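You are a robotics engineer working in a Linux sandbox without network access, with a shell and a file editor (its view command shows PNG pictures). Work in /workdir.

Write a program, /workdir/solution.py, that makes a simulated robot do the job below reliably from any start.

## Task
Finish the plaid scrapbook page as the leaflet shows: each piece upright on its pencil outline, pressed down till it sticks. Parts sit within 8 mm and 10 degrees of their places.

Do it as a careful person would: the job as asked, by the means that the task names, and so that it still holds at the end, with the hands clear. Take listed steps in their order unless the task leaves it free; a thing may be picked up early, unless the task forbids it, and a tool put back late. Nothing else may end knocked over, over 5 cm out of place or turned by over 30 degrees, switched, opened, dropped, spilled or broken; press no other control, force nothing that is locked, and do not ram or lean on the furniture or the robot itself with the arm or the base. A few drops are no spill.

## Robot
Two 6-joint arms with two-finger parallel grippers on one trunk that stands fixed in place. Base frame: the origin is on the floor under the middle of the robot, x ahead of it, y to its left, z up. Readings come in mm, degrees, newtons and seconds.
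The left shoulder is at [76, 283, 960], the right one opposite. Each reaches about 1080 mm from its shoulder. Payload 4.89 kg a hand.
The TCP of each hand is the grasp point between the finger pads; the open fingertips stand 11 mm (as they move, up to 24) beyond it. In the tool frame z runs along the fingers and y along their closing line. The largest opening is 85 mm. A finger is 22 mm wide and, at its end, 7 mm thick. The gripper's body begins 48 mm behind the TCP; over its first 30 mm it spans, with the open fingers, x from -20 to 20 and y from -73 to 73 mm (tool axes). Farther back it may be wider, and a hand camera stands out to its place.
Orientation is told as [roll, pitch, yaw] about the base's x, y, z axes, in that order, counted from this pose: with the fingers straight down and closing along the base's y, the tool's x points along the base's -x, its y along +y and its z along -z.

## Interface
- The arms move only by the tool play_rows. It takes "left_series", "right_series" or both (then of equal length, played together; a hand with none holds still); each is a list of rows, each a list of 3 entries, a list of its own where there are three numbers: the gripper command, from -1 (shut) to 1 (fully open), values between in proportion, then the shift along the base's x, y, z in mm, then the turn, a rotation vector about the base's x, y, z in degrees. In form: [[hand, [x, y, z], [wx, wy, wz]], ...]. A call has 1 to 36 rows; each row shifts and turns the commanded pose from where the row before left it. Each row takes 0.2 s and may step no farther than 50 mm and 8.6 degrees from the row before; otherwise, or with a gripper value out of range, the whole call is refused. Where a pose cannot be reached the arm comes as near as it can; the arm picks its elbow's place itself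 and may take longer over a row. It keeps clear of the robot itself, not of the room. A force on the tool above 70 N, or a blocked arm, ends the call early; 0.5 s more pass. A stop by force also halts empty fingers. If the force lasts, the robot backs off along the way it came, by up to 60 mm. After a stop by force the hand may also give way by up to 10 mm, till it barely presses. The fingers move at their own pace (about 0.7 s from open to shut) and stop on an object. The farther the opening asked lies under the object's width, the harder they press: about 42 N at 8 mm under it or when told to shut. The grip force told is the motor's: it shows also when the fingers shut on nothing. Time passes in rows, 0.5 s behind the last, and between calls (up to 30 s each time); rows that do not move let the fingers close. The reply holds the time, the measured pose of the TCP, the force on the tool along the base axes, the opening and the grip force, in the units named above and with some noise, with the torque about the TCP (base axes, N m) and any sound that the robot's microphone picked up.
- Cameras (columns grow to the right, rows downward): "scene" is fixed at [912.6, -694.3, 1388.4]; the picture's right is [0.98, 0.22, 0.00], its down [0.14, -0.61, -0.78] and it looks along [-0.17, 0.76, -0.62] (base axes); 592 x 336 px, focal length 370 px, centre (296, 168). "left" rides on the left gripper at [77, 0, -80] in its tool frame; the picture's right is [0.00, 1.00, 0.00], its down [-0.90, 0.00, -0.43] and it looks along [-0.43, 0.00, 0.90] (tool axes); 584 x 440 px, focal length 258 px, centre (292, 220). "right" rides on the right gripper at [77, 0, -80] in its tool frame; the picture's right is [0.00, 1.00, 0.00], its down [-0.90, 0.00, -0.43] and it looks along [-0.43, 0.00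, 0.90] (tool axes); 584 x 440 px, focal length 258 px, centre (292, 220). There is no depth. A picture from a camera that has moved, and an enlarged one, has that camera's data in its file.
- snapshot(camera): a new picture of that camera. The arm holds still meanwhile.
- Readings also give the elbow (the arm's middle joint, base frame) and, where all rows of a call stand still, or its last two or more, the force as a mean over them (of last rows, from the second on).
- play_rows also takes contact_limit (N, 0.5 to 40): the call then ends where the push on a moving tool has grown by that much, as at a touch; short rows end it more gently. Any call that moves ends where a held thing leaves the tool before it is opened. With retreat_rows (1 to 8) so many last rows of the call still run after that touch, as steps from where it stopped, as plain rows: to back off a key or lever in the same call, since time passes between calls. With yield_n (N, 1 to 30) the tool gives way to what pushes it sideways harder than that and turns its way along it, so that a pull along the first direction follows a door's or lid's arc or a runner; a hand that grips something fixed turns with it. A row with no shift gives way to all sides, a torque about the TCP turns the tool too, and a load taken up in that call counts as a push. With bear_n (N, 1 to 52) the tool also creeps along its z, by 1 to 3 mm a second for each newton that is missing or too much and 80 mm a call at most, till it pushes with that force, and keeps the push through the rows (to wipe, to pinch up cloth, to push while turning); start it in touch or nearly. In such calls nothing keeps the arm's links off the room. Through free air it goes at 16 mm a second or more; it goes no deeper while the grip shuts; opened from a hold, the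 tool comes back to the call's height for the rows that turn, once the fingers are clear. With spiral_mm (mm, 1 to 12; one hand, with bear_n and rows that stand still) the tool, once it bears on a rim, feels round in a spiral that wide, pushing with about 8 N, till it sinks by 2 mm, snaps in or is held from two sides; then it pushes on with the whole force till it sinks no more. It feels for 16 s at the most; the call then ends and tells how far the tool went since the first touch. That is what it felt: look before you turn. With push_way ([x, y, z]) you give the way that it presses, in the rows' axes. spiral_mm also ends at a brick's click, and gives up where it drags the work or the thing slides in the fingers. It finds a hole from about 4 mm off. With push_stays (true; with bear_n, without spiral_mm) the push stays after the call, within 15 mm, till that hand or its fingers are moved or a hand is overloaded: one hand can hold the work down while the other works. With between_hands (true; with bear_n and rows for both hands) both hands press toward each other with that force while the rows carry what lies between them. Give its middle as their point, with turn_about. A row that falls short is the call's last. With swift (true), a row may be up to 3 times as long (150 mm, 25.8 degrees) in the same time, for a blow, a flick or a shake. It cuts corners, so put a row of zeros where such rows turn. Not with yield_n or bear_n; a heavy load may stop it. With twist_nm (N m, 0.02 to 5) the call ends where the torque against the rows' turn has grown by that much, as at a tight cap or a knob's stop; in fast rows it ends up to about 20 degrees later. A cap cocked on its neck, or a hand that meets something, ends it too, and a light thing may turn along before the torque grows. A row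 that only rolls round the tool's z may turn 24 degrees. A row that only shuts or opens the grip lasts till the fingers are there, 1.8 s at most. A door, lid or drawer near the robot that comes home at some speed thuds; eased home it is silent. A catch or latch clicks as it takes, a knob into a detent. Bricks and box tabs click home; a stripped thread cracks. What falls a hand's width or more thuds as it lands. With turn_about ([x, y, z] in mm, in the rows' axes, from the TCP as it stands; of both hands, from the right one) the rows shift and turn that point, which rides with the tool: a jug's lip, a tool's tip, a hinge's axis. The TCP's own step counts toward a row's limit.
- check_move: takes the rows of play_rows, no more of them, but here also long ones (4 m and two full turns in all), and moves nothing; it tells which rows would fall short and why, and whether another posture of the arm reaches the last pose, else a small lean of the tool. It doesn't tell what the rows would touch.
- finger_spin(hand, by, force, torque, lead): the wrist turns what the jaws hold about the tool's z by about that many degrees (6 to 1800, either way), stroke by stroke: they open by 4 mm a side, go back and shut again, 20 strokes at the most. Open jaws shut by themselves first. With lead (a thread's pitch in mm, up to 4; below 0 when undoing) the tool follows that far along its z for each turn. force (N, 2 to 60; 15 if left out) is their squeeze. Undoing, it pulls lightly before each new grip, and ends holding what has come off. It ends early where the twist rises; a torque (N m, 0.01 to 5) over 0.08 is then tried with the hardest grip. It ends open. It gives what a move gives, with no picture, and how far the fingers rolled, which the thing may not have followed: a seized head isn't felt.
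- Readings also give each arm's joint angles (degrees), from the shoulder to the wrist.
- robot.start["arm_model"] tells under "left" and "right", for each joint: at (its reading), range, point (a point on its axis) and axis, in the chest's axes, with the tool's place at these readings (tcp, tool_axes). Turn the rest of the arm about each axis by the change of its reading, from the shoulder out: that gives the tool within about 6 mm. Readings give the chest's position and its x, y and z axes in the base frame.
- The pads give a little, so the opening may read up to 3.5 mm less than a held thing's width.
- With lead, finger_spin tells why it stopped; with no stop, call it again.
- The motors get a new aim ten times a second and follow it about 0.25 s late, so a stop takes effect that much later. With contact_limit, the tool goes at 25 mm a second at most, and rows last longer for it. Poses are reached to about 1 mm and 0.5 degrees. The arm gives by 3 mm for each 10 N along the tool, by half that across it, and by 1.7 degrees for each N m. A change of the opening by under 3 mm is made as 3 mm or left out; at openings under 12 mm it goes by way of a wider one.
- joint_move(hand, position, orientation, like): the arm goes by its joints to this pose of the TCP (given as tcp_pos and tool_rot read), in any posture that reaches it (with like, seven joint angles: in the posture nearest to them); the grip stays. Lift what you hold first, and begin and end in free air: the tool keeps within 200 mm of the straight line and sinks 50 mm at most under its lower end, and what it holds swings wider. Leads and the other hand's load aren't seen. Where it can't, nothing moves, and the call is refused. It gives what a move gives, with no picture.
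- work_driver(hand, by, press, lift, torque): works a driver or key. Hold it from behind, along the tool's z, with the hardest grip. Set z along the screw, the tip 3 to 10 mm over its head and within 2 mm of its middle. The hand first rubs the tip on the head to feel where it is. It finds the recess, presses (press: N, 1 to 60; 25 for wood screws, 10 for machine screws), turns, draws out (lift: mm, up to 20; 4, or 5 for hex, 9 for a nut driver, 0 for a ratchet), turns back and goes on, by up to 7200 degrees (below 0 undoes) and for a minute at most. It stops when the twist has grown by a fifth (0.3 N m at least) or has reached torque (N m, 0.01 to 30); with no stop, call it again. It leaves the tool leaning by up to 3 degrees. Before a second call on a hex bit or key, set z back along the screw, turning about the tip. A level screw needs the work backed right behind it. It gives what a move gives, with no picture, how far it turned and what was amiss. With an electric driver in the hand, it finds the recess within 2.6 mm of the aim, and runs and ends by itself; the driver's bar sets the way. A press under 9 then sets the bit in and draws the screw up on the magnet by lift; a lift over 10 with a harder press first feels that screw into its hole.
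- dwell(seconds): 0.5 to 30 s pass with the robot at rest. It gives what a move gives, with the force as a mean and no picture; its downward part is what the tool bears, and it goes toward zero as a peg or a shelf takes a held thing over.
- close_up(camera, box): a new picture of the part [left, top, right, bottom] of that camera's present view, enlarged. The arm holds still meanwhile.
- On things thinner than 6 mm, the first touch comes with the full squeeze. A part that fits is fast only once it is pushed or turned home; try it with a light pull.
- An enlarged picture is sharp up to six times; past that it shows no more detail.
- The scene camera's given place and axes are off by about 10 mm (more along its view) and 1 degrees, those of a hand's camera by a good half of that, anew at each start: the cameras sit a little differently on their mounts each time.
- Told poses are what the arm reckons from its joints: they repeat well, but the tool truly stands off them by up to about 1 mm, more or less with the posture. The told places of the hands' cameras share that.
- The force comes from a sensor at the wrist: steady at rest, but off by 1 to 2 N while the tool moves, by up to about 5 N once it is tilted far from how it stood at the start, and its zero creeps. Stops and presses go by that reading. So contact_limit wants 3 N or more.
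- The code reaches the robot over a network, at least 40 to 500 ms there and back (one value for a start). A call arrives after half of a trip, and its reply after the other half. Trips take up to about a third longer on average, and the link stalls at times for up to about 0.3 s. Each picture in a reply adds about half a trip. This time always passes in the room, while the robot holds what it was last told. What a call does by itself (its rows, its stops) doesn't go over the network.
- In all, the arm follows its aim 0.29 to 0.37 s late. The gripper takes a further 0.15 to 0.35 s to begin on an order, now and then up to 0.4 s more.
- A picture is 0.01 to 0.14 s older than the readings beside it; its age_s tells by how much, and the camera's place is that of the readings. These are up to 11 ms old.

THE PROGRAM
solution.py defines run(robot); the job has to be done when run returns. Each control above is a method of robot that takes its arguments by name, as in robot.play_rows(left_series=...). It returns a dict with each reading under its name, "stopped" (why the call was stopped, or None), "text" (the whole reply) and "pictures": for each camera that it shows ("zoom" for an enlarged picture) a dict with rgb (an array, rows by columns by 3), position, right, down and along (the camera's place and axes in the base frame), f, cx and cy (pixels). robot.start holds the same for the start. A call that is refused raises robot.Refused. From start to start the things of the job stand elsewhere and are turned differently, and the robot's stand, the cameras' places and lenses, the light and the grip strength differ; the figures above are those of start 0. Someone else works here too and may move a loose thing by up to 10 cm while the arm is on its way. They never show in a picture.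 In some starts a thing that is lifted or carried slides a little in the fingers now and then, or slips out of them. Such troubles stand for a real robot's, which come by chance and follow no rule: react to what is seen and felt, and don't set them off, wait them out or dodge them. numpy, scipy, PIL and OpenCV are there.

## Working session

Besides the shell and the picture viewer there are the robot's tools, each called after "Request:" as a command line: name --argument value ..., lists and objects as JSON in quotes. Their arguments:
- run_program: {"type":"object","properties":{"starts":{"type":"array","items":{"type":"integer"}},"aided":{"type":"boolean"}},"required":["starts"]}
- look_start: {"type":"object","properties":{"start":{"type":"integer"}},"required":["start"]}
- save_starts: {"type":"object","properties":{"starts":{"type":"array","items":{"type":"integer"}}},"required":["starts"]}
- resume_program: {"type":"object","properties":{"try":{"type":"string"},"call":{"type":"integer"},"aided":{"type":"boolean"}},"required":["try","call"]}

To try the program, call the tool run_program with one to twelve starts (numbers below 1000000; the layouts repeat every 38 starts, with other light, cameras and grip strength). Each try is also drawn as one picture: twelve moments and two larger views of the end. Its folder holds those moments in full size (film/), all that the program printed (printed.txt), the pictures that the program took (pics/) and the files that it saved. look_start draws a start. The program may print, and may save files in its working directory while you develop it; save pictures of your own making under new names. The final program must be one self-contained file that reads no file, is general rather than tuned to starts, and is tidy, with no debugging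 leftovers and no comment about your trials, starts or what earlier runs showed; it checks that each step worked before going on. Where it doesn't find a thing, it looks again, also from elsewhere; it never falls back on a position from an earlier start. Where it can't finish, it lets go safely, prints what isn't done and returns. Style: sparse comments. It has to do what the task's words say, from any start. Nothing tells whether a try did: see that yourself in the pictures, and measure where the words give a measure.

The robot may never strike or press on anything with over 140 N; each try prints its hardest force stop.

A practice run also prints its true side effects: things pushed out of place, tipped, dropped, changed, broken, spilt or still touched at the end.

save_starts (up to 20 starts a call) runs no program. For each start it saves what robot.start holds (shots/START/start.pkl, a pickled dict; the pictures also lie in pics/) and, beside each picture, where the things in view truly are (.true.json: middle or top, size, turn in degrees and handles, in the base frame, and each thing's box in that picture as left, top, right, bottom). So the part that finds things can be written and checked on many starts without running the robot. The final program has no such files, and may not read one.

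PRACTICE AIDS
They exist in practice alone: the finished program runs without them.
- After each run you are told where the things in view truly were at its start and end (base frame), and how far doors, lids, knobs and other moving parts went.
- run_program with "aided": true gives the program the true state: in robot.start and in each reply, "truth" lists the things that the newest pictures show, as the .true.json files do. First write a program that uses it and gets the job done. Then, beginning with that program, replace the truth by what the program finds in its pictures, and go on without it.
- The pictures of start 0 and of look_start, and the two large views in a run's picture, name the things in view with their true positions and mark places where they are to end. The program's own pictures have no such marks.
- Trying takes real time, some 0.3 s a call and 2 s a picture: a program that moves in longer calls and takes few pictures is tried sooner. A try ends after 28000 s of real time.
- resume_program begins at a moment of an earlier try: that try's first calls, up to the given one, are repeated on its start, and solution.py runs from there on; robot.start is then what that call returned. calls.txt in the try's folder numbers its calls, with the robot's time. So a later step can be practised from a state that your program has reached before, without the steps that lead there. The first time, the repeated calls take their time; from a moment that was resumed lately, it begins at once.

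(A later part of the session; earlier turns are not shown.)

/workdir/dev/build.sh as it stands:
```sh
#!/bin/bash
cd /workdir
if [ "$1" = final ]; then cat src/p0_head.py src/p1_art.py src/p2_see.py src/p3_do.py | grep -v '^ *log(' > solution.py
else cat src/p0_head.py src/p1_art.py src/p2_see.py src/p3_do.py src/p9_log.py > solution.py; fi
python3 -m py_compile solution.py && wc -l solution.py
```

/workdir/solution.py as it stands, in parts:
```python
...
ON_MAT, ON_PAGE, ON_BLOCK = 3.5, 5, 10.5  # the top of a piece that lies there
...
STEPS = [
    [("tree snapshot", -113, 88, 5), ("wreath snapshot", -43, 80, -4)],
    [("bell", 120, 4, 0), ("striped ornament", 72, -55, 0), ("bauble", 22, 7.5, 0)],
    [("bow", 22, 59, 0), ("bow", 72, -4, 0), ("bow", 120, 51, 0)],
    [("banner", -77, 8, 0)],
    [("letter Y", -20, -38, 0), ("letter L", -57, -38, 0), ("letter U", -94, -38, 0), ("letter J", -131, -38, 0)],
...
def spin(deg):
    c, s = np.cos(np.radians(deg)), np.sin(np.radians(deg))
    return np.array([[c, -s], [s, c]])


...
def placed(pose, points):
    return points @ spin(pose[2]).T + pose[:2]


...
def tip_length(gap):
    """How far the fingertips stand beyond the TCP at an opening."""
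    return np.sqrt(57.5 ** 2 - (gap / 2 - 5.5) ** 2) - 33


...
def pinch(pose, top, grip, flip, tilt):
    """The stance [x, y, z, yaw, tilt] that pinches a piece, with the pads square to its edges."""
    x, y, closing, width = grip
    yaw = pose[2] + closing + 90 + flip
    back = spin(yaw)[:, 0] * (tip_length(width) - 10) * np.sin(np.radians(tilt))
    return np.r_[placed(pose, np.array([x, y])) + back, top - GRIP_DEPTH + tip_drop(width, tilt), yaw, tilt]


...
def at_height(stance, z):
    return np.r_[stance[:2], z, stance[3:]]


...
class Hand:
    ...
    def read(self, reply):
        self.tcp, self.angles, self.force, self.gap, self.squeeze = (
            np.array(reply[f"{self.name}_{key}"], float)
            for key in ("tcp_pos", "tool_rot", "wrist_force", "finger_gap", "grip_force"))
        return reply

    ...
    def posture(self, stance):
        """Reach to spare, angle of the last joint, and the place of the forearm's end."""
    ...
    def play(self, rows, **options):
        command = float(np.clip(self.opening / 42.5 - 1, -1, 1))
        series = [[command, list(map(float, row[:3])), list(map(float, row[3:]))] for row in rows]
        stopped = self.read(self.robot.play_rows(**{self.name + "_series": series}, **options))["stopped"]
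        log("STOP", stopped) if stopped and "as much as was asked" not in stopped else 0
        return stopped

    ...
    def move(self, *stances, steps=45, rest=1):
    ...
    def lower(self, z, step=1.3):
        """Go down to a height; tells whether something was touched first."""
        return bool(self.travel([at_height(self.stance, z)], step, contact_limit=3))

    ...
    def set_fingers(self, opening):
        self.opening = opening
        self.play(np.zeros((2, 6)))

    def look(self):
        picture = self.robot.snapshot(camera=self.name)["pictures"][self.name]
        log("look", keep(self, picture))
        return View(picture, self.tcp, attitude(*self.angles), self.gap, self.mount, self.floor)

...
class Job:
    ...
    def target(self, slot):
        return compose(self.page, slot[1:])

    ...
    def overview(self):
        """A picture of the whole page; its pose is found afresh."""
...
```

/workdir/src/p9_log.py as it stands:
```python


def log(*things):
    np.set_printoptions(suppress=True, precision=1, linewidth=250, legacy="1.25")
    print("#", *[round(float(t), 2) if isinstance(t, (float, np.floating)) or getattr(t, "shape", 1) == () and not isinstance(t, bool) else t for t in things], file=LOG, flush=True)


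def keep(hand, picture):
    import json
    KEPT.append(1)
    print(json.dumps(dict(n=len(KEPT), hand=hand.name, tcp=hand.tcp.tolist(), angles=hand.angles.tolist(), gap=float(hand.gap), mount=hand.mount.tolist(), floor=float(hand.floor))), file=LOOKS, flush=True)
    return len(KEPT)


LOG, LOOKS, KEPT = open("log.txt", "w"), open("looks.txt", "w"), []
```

Request:
resume_program --try "020_start9" --call 304

```text
start 9: the program ran to its end; ended at 597 s after 12 calls; force stops 0; side effects: lay flake0 is still touched; picture: runs/024_start9/film.png
truly, at the start (base frame, mm): chipboard bauble middle [566.0, 290.0, 755.0], turned -45.0 degrees; striped ornament middle [492.0, 216.0, 755.0], turned -45.0 degrees; chipboard bell middle [417.0, 141.0, 755.0], turned -45.0 degrees; chipboard bow middle [611.0, 237.0, 755.0], turned -45.0 degrees; chipboard bow middle [541.0, 166.0, 755.0], turned -45.0 degrees; chipboard bow middle [470.0, 95.0, 755.0], turned -45.0 degrees; matted snapshot middle [474.0, 339.0, 755.0], turned -45.0 degrees; matted snapshot middle [371.0, 237.0, 755.0], turned -45.0 degrees; title banner middle [972.0, -110.0, 755.0], turned -45.0 degrees; letter j tile middle [933.0, -198.0, 755.0], turned -45.0 degrees; letter u tile middle [841.0, -106.0, 755.0], turned -45.0 degrees; letter l tile middle [979.0, -244.0, 755.0], turned -45.0 degrees; letter y tile middle [887.0, -152.0, 755.0], turned -45.0 degrees; date tag middle [788.0, -202.0, 755.0], turned -45.0 degrees; snowflake disc middle [856.0, -269.0, 755.0], turned -45.0 degrees; snowflake disc middle [904.0, -317.0, 755.0], turned -45.0 degrees
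truly, at the end (base frame, mm): chipboard bauble middle [705.0, 10.0, 750.0], turned -45.0 degrees; striped ornament middle [695.0, -70.0, 750.0], turned -46.0 degrees; chipboard bell middle [770.0, -63.0, 750.0], turned -45.0 degrees; chipboard bow middle [741.0, 47.0, 751.0], turned -45.0 degrees; chipboard bow middle [731.0, -33.0, 750.0], turned -46.0 degrees; chipboard bow middle [804.0, -29.0, 750.0], turned -46.0 degrees; matted snapshot middle [666.0, 163.0, 750.0], turned -40.0 degrees; matted snapshot middle [710.0, 107.0, 750.0], turned -49.0 degrees; title banner middle [634.0, 80.0, 750.0], turned -45.0 degrees; letter j tile middle [564.0, 86.0, 751.0], turned -45.0 degrees; letter u tile middle [591.0, 60.0, 750.0], turned -45.0 degrees; letter l tile middle [615.0, 34.0, 750.0], turned -46.0 degrees; letter y tile middle [643.0, 8.0, 750.0], turned -44.0 degrees; date tag middle [546.0, 7.0, 750.0], turned -42.0 degrees; snowflake disc middle [610.0, -97.0, 1012.0], turned -45.0 degrees; snowflake disc middle [685.0, -145.0, 751.0], turned -45.0 degrees
85.2 341.65314273268297
False 3.563106032460457
34.1 23.5
None 34.1 23.9 [ 0.4 -0.4  0.8] [-51.7   0.1 -44.3]
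None 34.1
```

View /workdir/runs/024_start9/film.png

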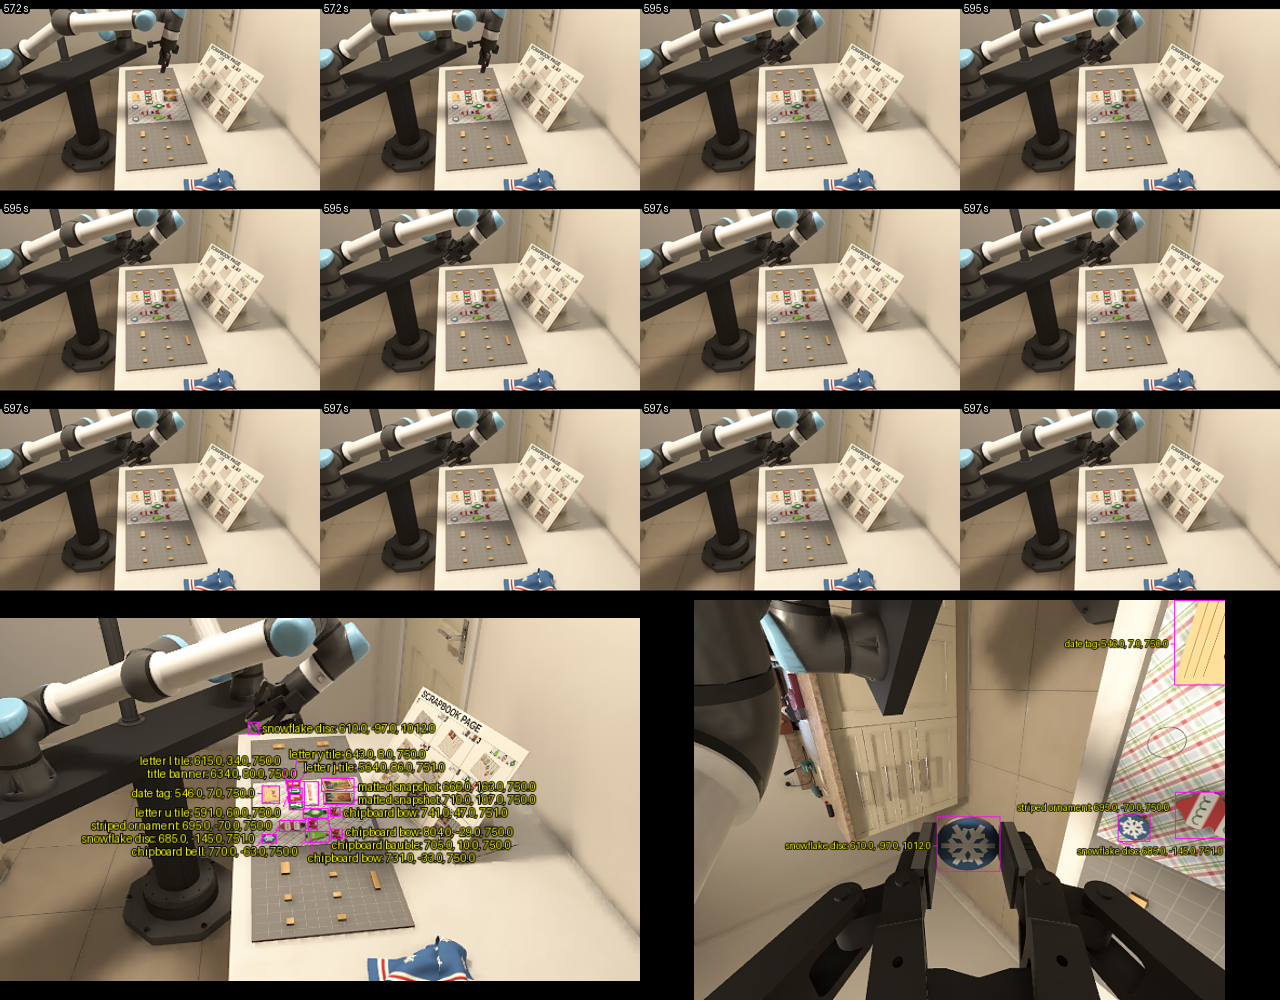

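```bash
cd /workdir; cat runs/024_start9/calls.txt; ls runs/024_start9/film runs/024_start9/pics; for d in 013_start3 014_start3 018_start1 021_start17; do echo == $d; tail -40 runs/$d/solution.py | grep -A40 'def run' | head -50; cat runs/$d/printed.txt | cut -c1-200 | head -40; done
```

```text
1 2.1 s play_rows
2 4.7 s play_rows
3 4.8 s snapshot
4 8.1 s play_rows
5 8.2 s snapshot
6 11.9 s play_rows
7 12.0 s snapshot
8 14.2 s play_rows
9 14.3 s snapshot
10 19.9 s play_rows
11 20.0 s snapshot
12 22.3 s play_rows
13 22.4 s snapshot
14 24.6 s play_rows
15 24.7 s snapshot
16 28.3 s play_rows
17 28.4 s snapshot
18 31.5 s play_rows
19 34.4 s play_rows
20 35.7 s play_rows
21 39.9 s play_rows
22 43.2 s play_rows
23 43.4 s snapshot
24 47.0 s play_rows
25 47.1 s snapshot
26 49.3 s play_rows
27 49.4 s snapshot
28 55.2 s play_rows
29 55.4 s snapshot
30 57.6 s play_rows
31 57.7 s snapshot
32 59.9 s play_rows
33 60.0 s snapshot
34 63.6 s play_rows
35 63.7 s snapshot
36 66.7 s play_rows
37 69.2 s play_rows
38 70.6 s play_rows
39 74.2 s play_rows
40 74.4 s snapshot
41 76.5 s play_rows
42 79.8 s play_rows
43 79.9 s snapshot
44 110.3 s play_rows
45 113.0 s play_rows
46 113.2 s snapshot
47 115.9 s play_rows
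48 117.6 s play_rows
49 119.4 s play_rows
50 123.3 s play_rows
51 123.4 s snapshot
52 125.0 s play_rows
53 126.9 s play_rows
54 128.2 s play_rows
55 130.1 s play_rows
56 130.2 s snapshot
57 132.6 s play_rows
58 134.3 s play_rows
59 136.3 s play_rows
60 137.6 s play_rows
61 140.2 s play_rows
62 140.3 s snapshot
63 142.8 s play_rows
64 144.7 s play_rows
65 146.4 s play_rows
66 151.4 s play_rows
67 151.5 s snapshot
68 153.0 s play_rows
69 154.8 s play_rows
70 156.3 s play_rows
71 158.3 s play_rows
72 158.4 s snapshot
73 160.7 s play_rows
74 162.5 s play_rows
75 164.4 s play_rows
76 165.7 s play_rows
77 168.4 s play_rows
78 168.5 s snapshot
79 171.0 s play_rows
80 172.9 s play_rows
81 174.7 s play_rows
82 179.8 s play_rows
83 179.9 s snapshot
84 181.4 s play_rows
85 183.3 s play_rows
86 184.8 s play_rows
87 186.8 s play_rows
88 186.9 s snapshot
89 189.5 s play_rows
90 191.2 s play_rows
91 193.1 s play_rows
92 194.5 s play_rows
93 197.4 s play_rows
94 197.6 s snapshot
95 199.8 s play_rows
96 201.7 s play_rows
97 203.5 s play_rows
98 208.2 s play_rows
99 208.3 s snapshot
100 209.9 s play_rows
101 211.7 s play_rows
102 213.0 s play_rows
103 214.9 s play_rows
104 215.1 s snapshot
105 217.2 s play_rows
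106 219.1 s play_rows
107 221.1 s play_rows
108 222.4 s play_rows
109 225.3 s play_rows
110 225.5 s snapshot
111 227.7 s play_rows
112 229.5 s play_rows
113 231.2 s play_rows
114 235.5 s play_rows
115 235.7 s snapshot
116 237.2 s play_rows
117 238.8 s play_rows
118 240.4 s play_rows
119 242.3 s play_rows
120 242.4 s snapshot
121 244.6 s play_rows
122 246.5 s play_rows
123 248.4 s play_rows
124 249.8 s play_rows
125 252.4 s play_rows
126 252.5 s snapshot
127 254.8 s play_rows
128 256.5 s play_rows
129 258.3 s play_rows
130 262.0 s play_rows
131 262.1 s snapshot
132 263.6 s play_rows
133 265.1 s play_rows
134 266.7 s play_rows
135 268.6 s play_rows
136 268.7 s snapshot
137 270.8 s play_rows
138 272.7 s play_rows
139 274.7 s play_rows
140 276.0 s play_rows
141 278.4 s play_rows
142 278.5 s snapshot
143 280.8 s play_rows
144 282.8 s play_rows
145 284.7 s play_rows
146 289.0 s play_rows
147 289.2 s snapshot
148 290.7 s play_rows
149 292.1 s play_rows
150 294.0 s play_rows
151 294.1 s snapshot
152 296.3 s play_rows
153 298.3 s play_rows
154 300.2 s play_rows
155 301.6 s play_rows
156 304.2 s play_rows
157 304.3 s snapshot
158 306.6 s play_rows
159 308.3 s play_rows
160 310.1 s play_rows
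161 314.8 s play_rows
162 314.9 s snapshot
163 316.4 s play_rows
164 318.3 s play_rows
165 320.0 s play_rows
166 322.0 s play_rows
167 322.1 s snapshot
168 324.0 s play_rows
169 326.0 s play_rows
170 327.9 s play_rows
171 329.3 s play_rows
172 330.3 s play_rows
173 334.0 s play_rows
174 338.7 s play_rows
175 338.8 s snapshot
176 341.8 s play_rows
177 343.8 s play_rows
178 345.9 s play_rows
179 350.8 s play_rows
180 351.0 s snapshot
181 352.7 s play_rows
182 354.5 s play_rows
183 356.2 s play_rows
184 358.1 s play_rows
185 358.2 s snapshot
186 360.3 s play_rows
187 362.8 s play_rows
188 364.8 s play_rows
189 366.1 s play_rows
190 369.6 s play_rows
191 369.7 s snapshot
192 372.1 s play_rows
193 373.8 s play_rows
194 375.5 s play_rows
195 381.1 s play_rows
196 381.2 s snapshot
197 382.8 s play_rows
198 384.5 s play_rows
199 386.0 s play_rows
200 388.0 s play_rows
201 388.1 s snapshot
202 390.2 s play_rows
203 392.4 s play_rows
204 394.4 s play_rows
205 395.7 s play_rows
206 401.5 s play_rows
207 401.6 s snapshot
208 403.9 s play_rows
209 405.7 s play_rows
210 407.3 s play_rows
211 411.4 s play_rows
212 411.6 s snapshot
213 413.1 s play_rows
214 414.8 s play_rows
215 416.3 s play_rows
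216 418.3 s play_rows
217 418.4 s snapshot
218 420.6 s play_rows
219 422.5 s play_rows
220 424.5 s play_rows
221 425.8 s play_rows
222 428.2 s play_rows
223 428.3 s snapshot
224 430.4 s play_rows
225 432.2 s play_rows
226 434.0 s play_rows
227 438.5 s play_rows
228 438.6 s snapshot
229 440.2 s play_rows
230 441.8 s play_rows
231 443.4 s play_rows
232 445.3 s play_rows
233 445.4 s snapshot
234 447.6 s play_rows
235 449.5 s play_rows
236 451.5 s play_rows
237 452.8 s play_rows
238 456.0 s play_rows
239 456.2 s snapshot
240 458.5 s play_rows
241 460.4 s play_rows
242 462.1 s play_rows
243 467.7 s play_rows
244 467.9 s snapshot
245 469.5 s play_rows
246 471.2 s play_rows
247 472.7 s play_rows
248 474.7 s play_rows
249 474.8 s snapshot
250 477.0 s play_rows
251 479.0 s play_rows
252 480.9 s play_rows
253 482.2 s play_rows
254 486.2 s play_rows
255 486.3 s snapshot
256 488.4 s play_rows
257 490.4 s play_rows
258 492.1 s play_rows
259 496.6 s play_rows
260 496.8 s snapshot
261 498.3 s play_rows
262 499.9 s play_rows
263 501.9 s play_rows
264 503.8 s play_rows
265 503.9 s snapshot
266 505.8 s play_rows
267 507.8 s play_rows
268 509.7 s play_rows
269 511.0 s play_rows
270 514.0 s play_rows
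271 514.2 s snapshot
272 515.9 s play_rows
273 517.9 s play_rows
274 519.6 s play_rows
275 523.9 s play_rows
276 524.1 s snapshot
277 525.5 s play_rows
278 527.5 s play_rows
279 529.5 s play_rows
280 531.4 s play_rows
281 531.5 s snapshot
282 533.8 s play_rows
283 535.8 s play_rows
284 537.7 s play_rows
285 539.0 s play_rows
286 542.6 s play_rows
287 542.8 s snapshot
288 545.5 s play_rows
289 547.4 s play_rows
290 549.4 s play_rows
291 553.9 s play_rows
292 554.1 s snapshot
293 555.7 s play_rows
294 557.5 s play_rows
295 559.0 s play_rows
296 561.0 s play_rows
297 561.2 s snapshot
298 563.5 s play_rows
299 565.4 s play_rows
300 567.4 s play_rows
301 568.7 s play_rows
302 572.2 s play_rows
303 572.3 s snapshot
304 576.7 s play_rows
305 577.8 s play_rows
306 581.4 s play_rows
307 581.5 s snapshot
308 585.6 s play_rows
309 587.8 s play_rows
310 589.5 s play_rows
311 595.0 s play_rows
312 595.1 s snapshot
313 595.3 s snapshot
314 596.5 s play_rows
315 596.6 s snapshot
316 596.7 s snapshot
runs/024_start9/film:
00_572s.png
01_572s.png
02_595s.png
03_595s.png
04_595s.png
05_595s.png
06_597s.png
07_597s.png
08_597s.png
09_597s.png
10_597s.png
11_597s.png

runs/024_start9/pics:
351_right.json
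351_right.png
356_scene.json
356_scene.png
357_right.json
357_right.png
359_scene.json
359_scene.png
360_right.json
360_right.png
== 013_start3
def run(robot):
    def show(r): print(r['time_s'], r['left_tcp_pos'], r['left_tool_rot'], r['left_finger_gap'], r['left_grip_force'], r['left_wrist_force'], r['stopped'])
    show(robot.start)
    g=38/42.5-1
    show(robot.play_rows(left_series=[[g,[0,0,0],[0,0,0]]]*2))
    robot.snapshot(camera='left')
    show(robot.play_rows(left_series=[[g,[0,0,25/3],[0,0,0]]]*3))
    robot.snapshot(camera='left')
    print(robot.play_rows(left_series=[[g,[0,0,1],[0,0,0]]]*3)['text'])
20.3 [567.1, 291.5, 775.3] [0.0, 0.2, 45.0] 54.2 0.1 [0.0, -0.2, 0.6] None
22.0 [567.2, 291.5, 775.5] [0.3, -0.1, 45.0] 41.7 20.2 [0.3, -0.4, 1.1] None
23.5 [567.3, 291.3, 800.8] [0.2, -0.2, 45.0] 38.2 0.0 [0.3, 0.1, -0.1] stopped in row 3 (left hand): the held thing left the tool; the commanded pose is now the measured one
time_s: 24.9
left_tcp_pos: [567.4, 291.3, 803.6]
left_tool_rot: [0.2, -0.2, 45.0]
left_wrist_force: [0.4, 0.0, -0.3]
left_moment: [-0.03, 0.07, -0.01]
left_finger_gap: 38.2
left_grip_force: 0.1
left_joint angles: [-0.4, 22.5, 0.0, 119.1, 141.6, 90.3, 44.5]
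left_elbow: [223.0, 414.0, 1353.1]
right_tcp_pos: [400.5, -329.3, 1099.6]
right_tool_rot: [0.0, 0.0, 0.0]
right_wrist_force: [0.7, 0.1, 0.3]
right_moment: [0.0, 0.11, 0.02]
right_finger_gap: 85.0
right_grip_force: 0.0
right_joint angles: [-7.4, -23.0, 0.0, 114.4, 91.4, 90.0, -7.4]
right_elbow: [-104.0, -392.1, 1351.1]
left joints allow a turn about the tool's z of: [220.0, -130.0]
chest position: [-0.1, 0.1, 960.1]
chest axes: [[1.0, 0.0, 0.0], [0.0, 1.0, 0.0], [0.0, 0.0, 1.0]]
== 014_start3
def run(robot):
    def show(r): print(r['time_s'], r['left_tcp_pos'], r['left_finger_gap'], r['left_grip_force'], r['left_wrist_force'], r['stopped']); return r
    def mv(gap,dz,n=1,rest=1): return robot.play_rows(left_series=[[gap/42.5-1,[0,0,dz/n],[0,0,0]]]*n+[[gap/42.5-1,[0,0,0],[0,0,0]]]*rest)
    r=robot.start
    for z in (772.5,773.5,774.5,775.4,776.0,776.6,777.2,775.4):
        r=mv(54,z-r['left_tcp_pos'][2],2)
        print('depth',round(758-(z-22.4),1)); show(mv(38,0))
        r=show(mv(38,4,2))
        if not r['stopped']: r=mv(38,-4,2)
        r=mv(54,0)
depth 7.9
23.5 [567.0, 291.2, 772.6] 41.7 20.2 [0.1, -0.6, 1.1] None
24.8 [568.2, 291.3, 777.0] 41.7 20.3 [0.3, 0.2, 0.4] None
depth 6.9
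30.6 [567.2, 291.4, 773.9] 41.7 20.1 [0.0, -0.1, -0.8] None
32.0 [567.1, 291.4, 776.9] 41.7 20.3 [0.2, -0.3, 0.2] None
depth 5.9
37.8 [567.0, 291.3, 774.0] 41.7 20.5 [-0.3, -0.1, 0.7] None
39.1 [567.3, 291.5, 777.8] 41.7 20.3 [0.1, -0.3, 0.4] None
depth 5.0
44.8 [567.2, 291.4, 775.2] 41.7 19.9 [-0.1, -0.4, 0.1] None
46.1 [567.2, 291.3, 779.0] 41.7 20.3 [0.3, 0.0, -0.2] None
depth 4.4
51.5 [566.9, 291.3, 776.0] 41.7 20.8 [0.3, -0.3, 1.0] None
52.9 [567.2, 291.4, 779.8] 41.7 20.2 [0.1, -0.2, 1.1] None
depth 3.8
58.7 [567.1, 291.3, 776.2] 41.7 20.3 [0.4, 0.1, 0.2] None
60.0 [567.2, 291.5, 780.0] 41.7 20.3 [0.1, 0.2, 0.9] None
depth 3.2
66.1 [567.1, 291.5, 777.5] 41.7 20.1 [0.7, -0.4, 0.4] None
67.4 [567.0, 291.5, 780.5] 41.7 20.0 [-0.4, -0.1, 0.1] None
depth 5.0
73.2 [567.3, 291.7, 776.4] 41.7 20.1 [0.2, -0.4, 1.4] None
74.5 [567.3, 291.6, 780.3] 41.7 20.8 [-0.4, 0.1, 0.0] None
== 018_start1
def run(robot):
    s=robot.start
    print(s["text"][:900])
    def go(mm,rows):
        r=robot.play_rows(left_series=[[mm/42.5-1,[0,0,z],[0,0,0]] for z in rows])
        print(mm,rows,r["time_s"],r["left_finger_gap"],r["left_grip_force"],r["left_tcp_pos"],r["left_wrist_force"],r["stopped"])
    g=s["left_finger_gap"]
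    robot.snapshot(camera="left")
    go(g+4,[0,0]); robot.snapshot(camera="left")
    go(g+4,[0,0]);
    go(g+4,[4,0]); robot.snapshot(camera="left")
    go(g+4,[4,0]); robot.snapshot(camera="left")
    go(g+8,[0,0]); robot.snapshot(camera="left")
    go(g+8,[10,10,0]); robot.snapshot(camera="left")
    for mm in (70,60,50,40,30,34,38,42,46): go(mm,[0,0])
time_s: 195.4
left_tcp_pos: [716.0, 118.6, 767.5]
left_tool_rot: [0.1, -0.2, 41.1]
left_wrist_force: [0.6, 0.1, 0.3]
left_moment: [-0.01, 0.07, 0.0]
left_finger_gap: 56.8
left_grip_force: 22.4
left_joint angles: [14.0, 45.8, 0.0, 83.2, 129.0, 90.2, 55.1]
left_elbow: [353.9, 338.9, 1256.1]
right_tcp_pos: [400.5, -329.2, 1100.0]
right_tool_rot: [-0.3, 0.1, 0.2]
right_wrist_force: [-0.3, 0.0, 0.1]
right_moment: [0.01, -0.05, 0.0]
right_finger_gap: 85.1
right_grip_force: 0.1
right_joint angles: [-7.2, -22.9, 0.0, 114.2, 91.3, 90.3, -7.4]
right_elbow: [-102.9, -392.0, 1352.0]
left joints allow a turn about the tool's z of: [230.0, -120.0]
chest position: [-0.1, 0.1, 959.9]
chest axes: [[1.0, 0.0, 0.0], [0.0, 1.0, 0.0], [0.0, 0.0, 1.0]]
stopped in row 8 (left hand): the force on the tool changed by as much as was asked; the commanded pose now lies on the row's line, as far along as the tool go
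60.8 [0, 0] 197.4 61.2 0.0 [716.0, 118.6, 767.5] [0.4, 0.0, 0.0] None
60.8 [0, 0] 198.9 61.2 0.0 [716.0, 118.6, 767.5] [0.3, 0.1, 0.2] None
60.8 [4, 0] 200.2 61.2 0.1 [715.9, 118.6, 771.7] [0.1, 0.0, -0.3] None
60.8 [4, 0] 201.7 61.2 0.1 [715.6, 118.8, 775.5] [-0.2, 0.1, -0.7] None
64.8 [0, 0] 203.9 65.1 0.0 [715.6, 118.8, 775.4] [0.0, 0.0, -0.6] None
64.8 [10, 10, 0] 205.7 65.1 0.0 [715.5, 118.8, 795.5] [0.1, 0.2, -0.7] None
70 [0, 0] 207.7 69.9 0.0 [715.5, 118.8, 795.5] [0.2, 0.2, -0.8] None
60 [0, 0] 209.4 60.0 0.0 [715.5, 118.8, 795.5] [0.2, 0.2, -0.7] None
50 [0, 0] 211.1 49.9 0.0 [715.5, 118.8, 795.5] [0.3, 0.3, -0.8] None
40 [0, 0] 212.8 40.0 0.1 [715.5, 118.8, 795.5] [0.2, 0.2, -0.7] None
30 [0, 0] 214.4 29.9 0.1 [715.5, 118.8, 795.5] [0.3, 0.1, -0.8] None
34 [0, 0] 216.1 34.0 0.0 [715.5, 118.8, 795.5] [0.0, 0.1, -0.8] None
38 [0, 0] 217.6 38.0 0.0 [715.5, 118.8, 795.5] [0.0, 0.1, -0.7] None
42 [0, 0] 219.3 42.1 0.0 [715.5, 118.8, 795.5] [0.2, 0.3, -0.5] None
46 [0, 0] 221.0 46.0 0.2 [715.5, 118.8, 795.5] [0.0, 0.1, -0.6] None
== 021_start17
def run(robot):
    np.set_printoptions(suppress=True,precision=1,linewidth=200)
    print(robot.start["text"][400:1300])
    job=Job(robot); h=job.right; h.floor=747.4
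    print(h.stance,h.angles,h.posture(h.stance))
    job.page=np.r_[np.array([1008,-74])-spin(-45)@[298,109],-45]
    job.hand=h
    job.loose=[Piece(1,"letter J",compose(job.page,[333,18.5,0]),8)]
    pl=job.plan(job.slots[12],[]); print(pl)
    s=drawn_back(pinch(pl.piece.pose,ON_BLOCK,pl.grip,pl.flip,pl.tilt),40); print(s,h.posture(s))
    d=s[:3]-h.stance[:3]
    print(robot.check_move(right_series=[[0,list(d),[0,0,0]]])["text"])
]
right_moment: [0.05, 0.04, -0.01]
right_finger_gap: 54.5
right_grip_force: 0.0
right_joint angles: [16.6, 81.2, 0.0, 2.7, 69.4, 93.8, -15.6]
right_elbow: [460.0, -293.0, 1025.1]
right hand out of reach, approached as far as the arm can: row 1 (row 1: joint 3 at its end (1 is at the shoulder); short by 7.0 mm and 4.0 degrees)
right joints allow a turn about the tool's z of: [190.0, -150.0]
chest position: [0.1, -0.1, 960.0]
chest axes: [[1.0, 0.0, 0.0], [0.0, 1.0, 0.0], [0.0, 0.0, 1.0]]
[837.  -65.2  60.5  32.8  15. ] [ 0.3 15.  32.8] (np.float64(0.3576015952759235), np.float64(-15.55287477426882), array([ 835.5, -187.4,  319.4]))
Plan(cost=np.float64(29.143503780540243), hand=<<run_path>.Hand object at 0x7ff3555f5bd0>, grip=(0, 0, 90, 38), flip=0, tilt=25, opening=np.int64(54), tight=False, piece=Piece(score=1, kind='letter J'
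[ 952.9 -146.9   67.6  135.    25. ] (np.float64(32.334953007805325), np.float64(-123.32788008159072), array([ 819.2, -228.3,  263.9]))
right hand would fall short: row 1 (row 1: joint 3 at its end (1 is at the shoulder); short by 138.0 mm and 0.0 degrees; no clear posture reaches the last pose from here)
```

```bash
cd /workdir; dev/build.sh; cat >> solution.py <<'E'


def run(robot):
    """pull test"""
    np.set_printoptions(suppress=True,precision=1,linewidth=200)
    job=Job(robot); h=job.right; h.floor=747.5; job.hand=h; l=job.left; l.floor=747.5
    job.page=np.r_[np.array([972,-110])-spin(-45)@[298,109],-45]
    job.overview()
    pose=job.target(STEPS[-1][1])
    s=pinch(pose,ON_PAGE,(0,0,90,34),180,0)
    print(s,h.posture(s))
    h.opening=50
    h.move(at_height(s,70),at_height(s,s[2]+8),steps=(45,15))
    l.opening=0
    t=np.r_[placed(job.page,np.array([-100.,-142])),70,s[3]+180,0]
    l.move(t,at_height(t,tip_length(0)+4),steps=(45,15))
    print(l.play(np.zeros((6,6)),bear_n=40,push_stays=True),l.force,l.tips)
    print(h.lower(s[2]),h.tips)
    h.set_fingers(20); print(h.gap,h.squeeze,h.force)
    def pull():
        out=[]
        for k in range(16):
            st=h.play(np.array([[0,0,.5,0,0,0],[0]*6,[0]*6]))
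            out.append((round(float(h.tips),1),round(float(h.force[2]),1)))
            if st: out.append(st[:60]); break
            if k>3 and max(abs(o[1]) for o in out[-3:])<1.2 : break
        print(out,h.gap,flush=True)
    pull()
    for n,rows in (3,3),(6,3),(12,3),(25,6),(45,25):
        h.lower(s[2]+.3,1)
        h.play(np.zeros((rows,6)),bear_n=n); print("pressed",n,rows,h.force,h.tips)
        pull()
    h.look()
E
```

```text
971 solution.py
```

Request:
resume_program --try "020_start9" --call 304

```text
start 9: the program ran to its end; ended at 700 s after 82 calls; force stops 0; side effects: lay page is still touched; lay flake1 is still touched; picture: runs/025_start9/film.png
truly, at the start (base frame, mm): chipboard bauble middle [566.0, 290.0, 755.0], turned -45.0 degrees; striped ornament middle [492.0, 216.0, 755.0], turned -45.0 degrees; chipboard bell middle [417.0, 141.0, 755.0], turned -45.0 degrees; chipboard bow middle [611.0, 237.0, 755.0], turned -45.0 degrees; chipboard bow middle [541.0, 166.0, 755.0], turned -45.0 degrees; chipboard bow middle [470.0, 95.0, 755.0], turned -45.0 degrees; matted snapshot middle [474.0, 339.0, 755.0], turned -45.0 degrees; matted snapshot middle [371.0, 237.0, 755.0], turned -45.0 degrees; title banner middle [972.0, -110.0, 755.0], turned -45.0 degrees; letter j tile middle [933.0, -198.0, 755.0], turned -45.0 degrees; letter u tile middle [841.0, -106.0, 755.0], turned -45.0 degrees; letter l tile middle [979.0, -244.0, 755.0], turned -45.0 degrees; letter y tile middle [887.0, -152.0, 755.0], turned -45.0 degrees; date tag middle [788.0, -202.0, 755.0], turned -45.0 degrees; snowflake disc middle [856.0, -269.0, 755.0], turned -45.0 degrees; snowflake disc middle [904.0, -317.0, 755.0],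 turned -45.0 degrees
truly, at the end (base frame, mm): chipboard bauble middle [713.0, 11.0, 750.0], turned -45.0 degrees; striped ornament middle [703.0, -69.0, 750.0], turned -46.0 degrees; chipboard bell middle [779.0, -62.0, 750.0], turned -45.0 degrees; chipboard bow middle [750.0, 47.0, 750.0], turned -45.0 degrees; chipboard bow middle [740.0, -32.0, 750.0], turned -46.0 degrees; chipboard bow middle [813.0, -28.0, 750.0], turned -46.0 degrees; matted snapshot middle [675.0, 164.0, 750.0], turned -40.0 degrees; matted snapshot middle [719.0, 108.0, 750.0], turned -49.0 degrees; title banner middle [643.0, 81.0, 750.0], turned -46.0 degrees; letter j tile middle [573.0, 88.0, 750.0], turned -45.0 degrees; letter u tile middle [599.0, 61.0, 750.0], turned -45.0 degrees; letter l tile middle [624.0, 36.0, 750.0], turned -46.0 degrees; letter y tile middle [651.0, 9.0, 750.0], turned -44.0 degrees; date tag middle [555.0, 9.0, 750.0], turned -43.0 degrees; snowflake disc middle [619.0, -68.0, 750.0], turned -46.0 degrees; snowflake disc middle [689.0, -144.0, 750.0], turned -45.0 degrees
[ 683.1 -140.2   24.3  315.4    0. ] (244.52553640869735, 57.56729795936841, array([ 615.6, -293.2,  266.5]))
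None [-8.3  6.1 40.9] -0.7532448561001388
False 3.629502990076208
34.1 24.0 [3.2 2.5 2.6]
[(3.0, 2.5), (2.9, 1.8), (2.9, 2.1), (2.9, -0.3), (2.9, 0.0), (4.5, 0.4)] 34.1
pressed 3 3 [1.3 0.3 3.7] 2.988206105071672
[(3.0, 2.2), (3.0, 2.4), (3.5, 0.4), (4.1, 0.5), (4.2, 0.5)] 34.1
pressed 6 3 [-0.6  1.5  6.1] 3.0048155021847194
[(3.0, 4.3), (3.0, 4.2), (3.0, 2.4), (3.0, 2.4), (3.5, 1.0), (3.5, 0.8), (4.0, 0.9)] 34.1
pressed 12 3 [-1.3 -0.9 12. ] 3.0048155021847194
[(3.0, 10.5), (3.0, 10.4), (3.1, 8.2), (3.1, 8.2), (3.1, 6.2), (3.1, 6.2), (3.1, 4.0), (3.1, 3.9), (3.3, 2.4), (3.3, 2.7), (3.3, 2.6), (4.0, 0.4), (4.0, 0.4), (4.5, 0.3)] 34.1
pressed 25 6 [-6.2 -1.3 25.1] 2.8882061050716494
[(2.9, 22.9), (2.9, 22.8), (2.9, 20.6), (2.9, 20.6), (2.9, 18.5), (2.9, 18.2), (2.9, 16.2), (2.9, 16.3), (2.9, 13.8), (2.9, 14.1), (2.9, 14.3), (3.0, 11.9), (3.0, 12.3), (3.0, 9.9), (3.0, 9.8), (3.0, 8.0)] 34.1
pressed 45 25 [-7.4 -0.7 44.8] 2.4062298695675786
[(2.4, 41.9), (2.4, 42.6), (2.4, 42.6), (2.4, 39.9), (2.4, 40.0), (2.4, 37.8), (2.4, 37.5), (2.5, 35.7), (2.6, 35.7), (2.6, 33.5), (2.6, 33.7), (2.6, 31.7), (2.6, 31.6), (2.6, 29.7), (2.6, 29.8), (2.6, 27.3)] 34.1
```

```bash
cd /workdir; dev/build.sh; cat >> solution.py <<'E'


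def run(robot):
    """pull test"""
    np.set_printoptions(suppress=True,precision=1,linewidth=200)
    job=Job(robot); h=job.right; h.floor=747.5; job.hand=h; l=job.left; l.floor=747.5
    job.page=np.r_[np.array([972,-110])-spin(-45)@[298,109],-45]
    job.overview()
    pose=job.target(STEPS[-1][1])
    s=pinch(pose,ON_PAGE,(0,0,90,34),180,0)
    h.opening=50
    h.move(at_height(s,70),at_height(s,s[2]+8),steps=(45,15))
    l.opening=0
    t=np.r_[placed(job.page,np.array([-28.,-120])),70,s[3]+180,0]
    l.move(t,at_height(t,tip_length(0)+4),steps=(45,15))
    print(l.play(np.zeros((6,6)),bear_n=40,push_stays=True),l.force,l.tips)
    print(h.lower(s[2]),h.tips)
    h.set_fingers(20); print(h.gap,h.squeeze,h.force)
    def pull(first):
        out=[]
        if first: h.play(np.array([[0,0,first,0,0,0],[0]*6,[0]*6]))
        for k in range(11):
            r=robot.play_rows(right_series=[[20/42.5-1,[0,0,z],[0,0,0]] for z in (1,0,0)]); h.read(r)
            out.append(f"{h.tips:.1f}:{h.force[2]:.1f}/{r['left_wrist_force'][2]:.0f}/{np.hypot(*(np.array(r['right_moment'][:2])-m0)):.2f}")
            if r['stopped']: out.append(r['stopped'][:60]); break
        print(" ".join(out),h.gap,flush=True); h.look()
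    m0=np.array(robot.start['right_moment'][:2])
    pull(0)
    for n,rows in (4,3),(12,3),(25,6),(45,25):
        h.lower(s[2]+.3,2)
        h.play(np.zeros((rows,6)),bear_n=n); print("pressed",n,rows,h.force,h.tips)
        pull(n*.4)
E
```

```text
971 solution.py
```

Request:
resume_program --try "020_start9" --call 304

```text
start 9: the program crashed; ended at 592 s after 5 calls; force stops 0; side effects: lay page is still touched; picture: runs/026_start9/film.png
truly, at the start (base frame, mm): chipboard bauble middle [566.0, 290.0, 755.0], turned -45.0 degrees; striped ornament middle [492.0, 216.0, 755.0], turned -45.0 degrees; chipboard bell middle [417.0, 141.0, 755.0], turned -45.0 degrees; chipboard bow middle [611.0, 237.0, 755.0], turned -45.0 degrees; chipboard bow middle [541.0, 166.0, 755.0], turned -45.0 degrees; chipboard bow middle [470.0, 95.0, 755.0], turned -45.0 degrees; matted snapshot middle [474.0, 339.0, 755.0], turned -45.0 degrees; matted snapshot middle [371.0, 237.0, 755.0], turned -45.0 degrees; title banner middle [972.0, -110.0, 755.0], turned -45.0 degrees; letter j tile middle [933.0, -198.0, 755.0], turned -45.0 degrees; letter u tile middle [841.0, -106.0, 755.0], turned -45.0 degrees; letter l tile middle [979.0, -244.0, 755.0], turned -45.0 degrees; letter y tile middle [887.0, -152.0, 755.0], turned -45.0 degrees; date tag middle [788.0, -202.0, 755.0], turned -45.0 degrees; snowflake disc middle [856.0, -269.0, 755.0], turned -45.0 degrees; snowflake disc middle [904.0, -317.0, 755.0], turned -45.0 degrees
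truly, at the end (base frame, mm): chipboard bauble middle [709.0, 15.0, 750.0], turned -45.0 degrees; striped ornament middle [700.0, -66.0, 750.0], turned -46.0 degrees; chipboard bell middle [775.0, -58.0, 750.0], turned -45.0 degrees; chipboard bow middle [746.0, 51.0, 750.0], turned -45.0 degrees; chipboard bow middle [736.0, -28.0, 750.0], turned -45.0 degrees; chipboard bow middle [809.0, -24.0, 750.0], turned -46.0 degrees; matted snapshot middle [670.0, 167.0, 751.0], turned -40.0 degrees; matted snapshot middle [714.0, 112.0, 751.0], turned -49.0 degrees; title banner middle [639.0, 84.0, 750.0], turned -45.0 degrees; letter j tile middle [568.0, 90.0, 751.0], turned -45.0 degrees; letter u tile middle [595.0, 64.0, 750.0], turned -45.0 degrees; letter l tile middle [619.0, 38.0, 750.0], turned -46.0 degrees; letter y tile middle [647.0, 12.0, 750.0], turned -44.0 degrees; date tag middle [551.0, 11.0, 750.0], turned -42.0 degrees; snowflake disc middle [615.0, -65.0, 750.0], turned -45.0 degrees; snowflake disc middle [690.0, -140.0, 750.0], turned -45.0 degrees
Traceback (most recent call last):
  File "solution.py", line 986, in run
    l.move(t,at_height(t,tip_length(0)+4),steps=(45,15))
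    ~~~~~~^^^^^^^^^^^^^^^^^^^^^^^^^^^^^^^^^^^^^^^^^^^^^^
  File "solution.py", line 598, in move
    raise Trouble(f"the {self.name} hand didn't get where it was sent")
<run_path>.Trouble: the left hand didn't get where it was sent
```

```bash
cd /workdir; cat runs/026_start9/log.txt | tail -3 | cut -c1-300; sed -i 's/np.array(\[-28.,-120\])/np.array([-100.,-142])/' solution.py
```

```text
# look 1
# MISS [   3.8   -4.2   16.1 -359.9    5.7] (252.89903215323739, -165.93259210103625) (235.32520594668392, -166.0922840896148)
# MISS [ -10.3    6.7   13.2 -359.7    2.1] (255.45590483051376, -166.20228013454016) (235.32520594668392, -166.0922840896148)
```

Request:
resume_program --try "020_start9" --call 304

```text
start 9: the program ran to its end; ended at 695 s after 79 calls; force stops 0; side effects: lay page is still touched; lay flake1 is still touched; picture: runs/027_start9/film.png
truly, at the start (base frame, mm): chipboard bauble middle [566.0, 290.0, 755.0], turned -45.0 degrees; striped ornament middle [492.0, 216.0, 755.0], turned -45.0 degrees; chipboard bell middle [417.0, 141.0, 755.0], turned -45.0 degrees; chipboard bow middle [611.0, 237.0, 755.0], turned -45.0 degrees; chipboard bow middle [541.0, 166.0, 755.0], turned -45.0 degrees; chipboard bow middle [470.0, 95.0, 755.0], turned -45.0 degrees; matted snapshot middle [474.0, 339.0, 755.0], turned -45.0 degrees; matted snapshot middle [371.0, 237.0, 755.0], turned -45.0 degrees; title banner middle [972.0, -110.0, 755.0], turned -45.0 degrees; letter j tile middle [933.0, -198.0, 755.0], turned -45.0 degrees; letter u tile middle [841.0, -106.0, 755.0], turned -45.0 degrees; letter l tile middle [979.0, -244.0, 755.0], turned -45.0 degrees; letter y tile middle [887.0, -152.0, 755.0],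 turned -45.0 degrees; date tag middle [788.0, -202.0, 755.0], turned -45.0 degrees; snowflake disc middle [856.0, -269.0, 755.0], turned -45.0 degrees; snowflake disc middle [904.0, -317.0, 755.0], turned -45.0 degrees
truly, at the end (base frame, mm): chipboard bauble middle [713.0, 10.0, 750.0], turned -46.0 degrees; striped ornament middle [703.0, -70.0, 750.0], turned -46.0 degrees; chipboard bell middle [778.0, -63.0, 751.0], turned -45.0 degrees; chipboard bow middle [750.0, 47.0, 751.0], turned -45.0 degrees; chipboard bow middle [739.0, -33.0, 750.0], turned -46.0 degrees; chipboard bow middle [812.0, -29.0, 751.0], turned -46.0 degrees; matted snapshot middle [675.0, 163.0, 750.0], turned -41.0 degrees; matted snapshot middle [719.0, 107.0, 750.0], turned -50.0 degrees; title banner middle [643.0, 80.0, 750.0], turned -46.0 degrees; letter j tile middle [573.0, 87.0, 750.0], turned -45.0 degrees; letter u tile middle [599.0, 61.0, 750.0], turned -46.0 degrees; letter l tile middle [623.0, 35.0, 750.0], turned -46.0 degrees; letter y tile middle [651.0, 8.0, 750.0], turned -45.0 degrees; date tag middle [555.0, 8.0, 750.0], turned -43.0 degrees; snowflake disc middle [618.0, -69.0, 750.0], turned -46.0 degrees; snowflake disc middle [686.0, -145.0, 758.0], turned -46.0 degrees
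None [-8.4  6.2 40.9] -0.7700637475935963
False 4.129502990076208
34.1 24.0 [4.6 1.7 2.4]
3.0:1.9/39/0.13 3.4:0.7/39/0.05 4.2:0.7/39/0.01 5.1:0.4/39/0.04 6.3:0.4/39/0.05 7.1:0.4/38/0.02 7.6:0.6/38/0.04 9.4:0.2/38/0.04 10.1:0.5/38/0.05 10.9:0.2/38/0.05 12.1:0.5/38/0.03 34.1
pressed 4 3 [-2.  -2.   4.6] 2.8048155021847876
3.3:0.6/38/0.07 4.7:0.5/38/0.02 5.7:0.5/38/0.06 6.7:0.6/38/0.01 6.7:0.5/38/0.01 8.6:0.4/38/0.01 9.1:0.2/38/0.01 10.5:-0.1/38/0.04 11.3:0.2/38/0.09 12.7:0.5/38/0.04 13.5:0.5/38/0.04 34.1
pressed 12 3 [-2.2 -1.6 12. ] 2.671668024343049
3.2:0.7/40/0.04 4.8:0.6/40/0.01 4.7:0.3/40/0.07 6.5:0.4/40/0.03 7.0:0.3/40/0.02 8.5:-0.1/40/0.08 9.6:0.1/40/0.02 10.4:0.0/40/0.04 11.0:-0.1/40/0.05 12.7:0.6/40/0.04 13.2:0.3/40/0.00 34.1
pressed 25 6 [-5.1 -1.6 23.8] 0.45520131037658373
0.7:3.4/40/0.09 0.8:0.1/40/0.06 2.4:0.7/40/0.07 3.4:0.0/40/0.03 3.8:0.3/40/0.04 5.5:0.4/40/0.06 6.5:0.5/40/0.03 7.3:0.3/40/0.02 8.8:0.4/40/0.04 9.5:0.6/40/0.02 10.9:0.3/40/0.01 34.1
pressed 45 25 [-9.2 -1.8 45.1] -0.12833197565701937
0.5:4.2/40/0.05 0.6:2.9/40/0.09 0.9:0.9/40/0.03 1.0:0.9/42/0.02 2.5:0.5/40/0.05 3.9:0.1/40/0.04 4.3:0.4/40/0.07 5.8:0.3/40/0.02 6.9:0.0/40/0.04 7.6:0.3/40/0.06 8.1:0.4/40/0.09 34.1
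```

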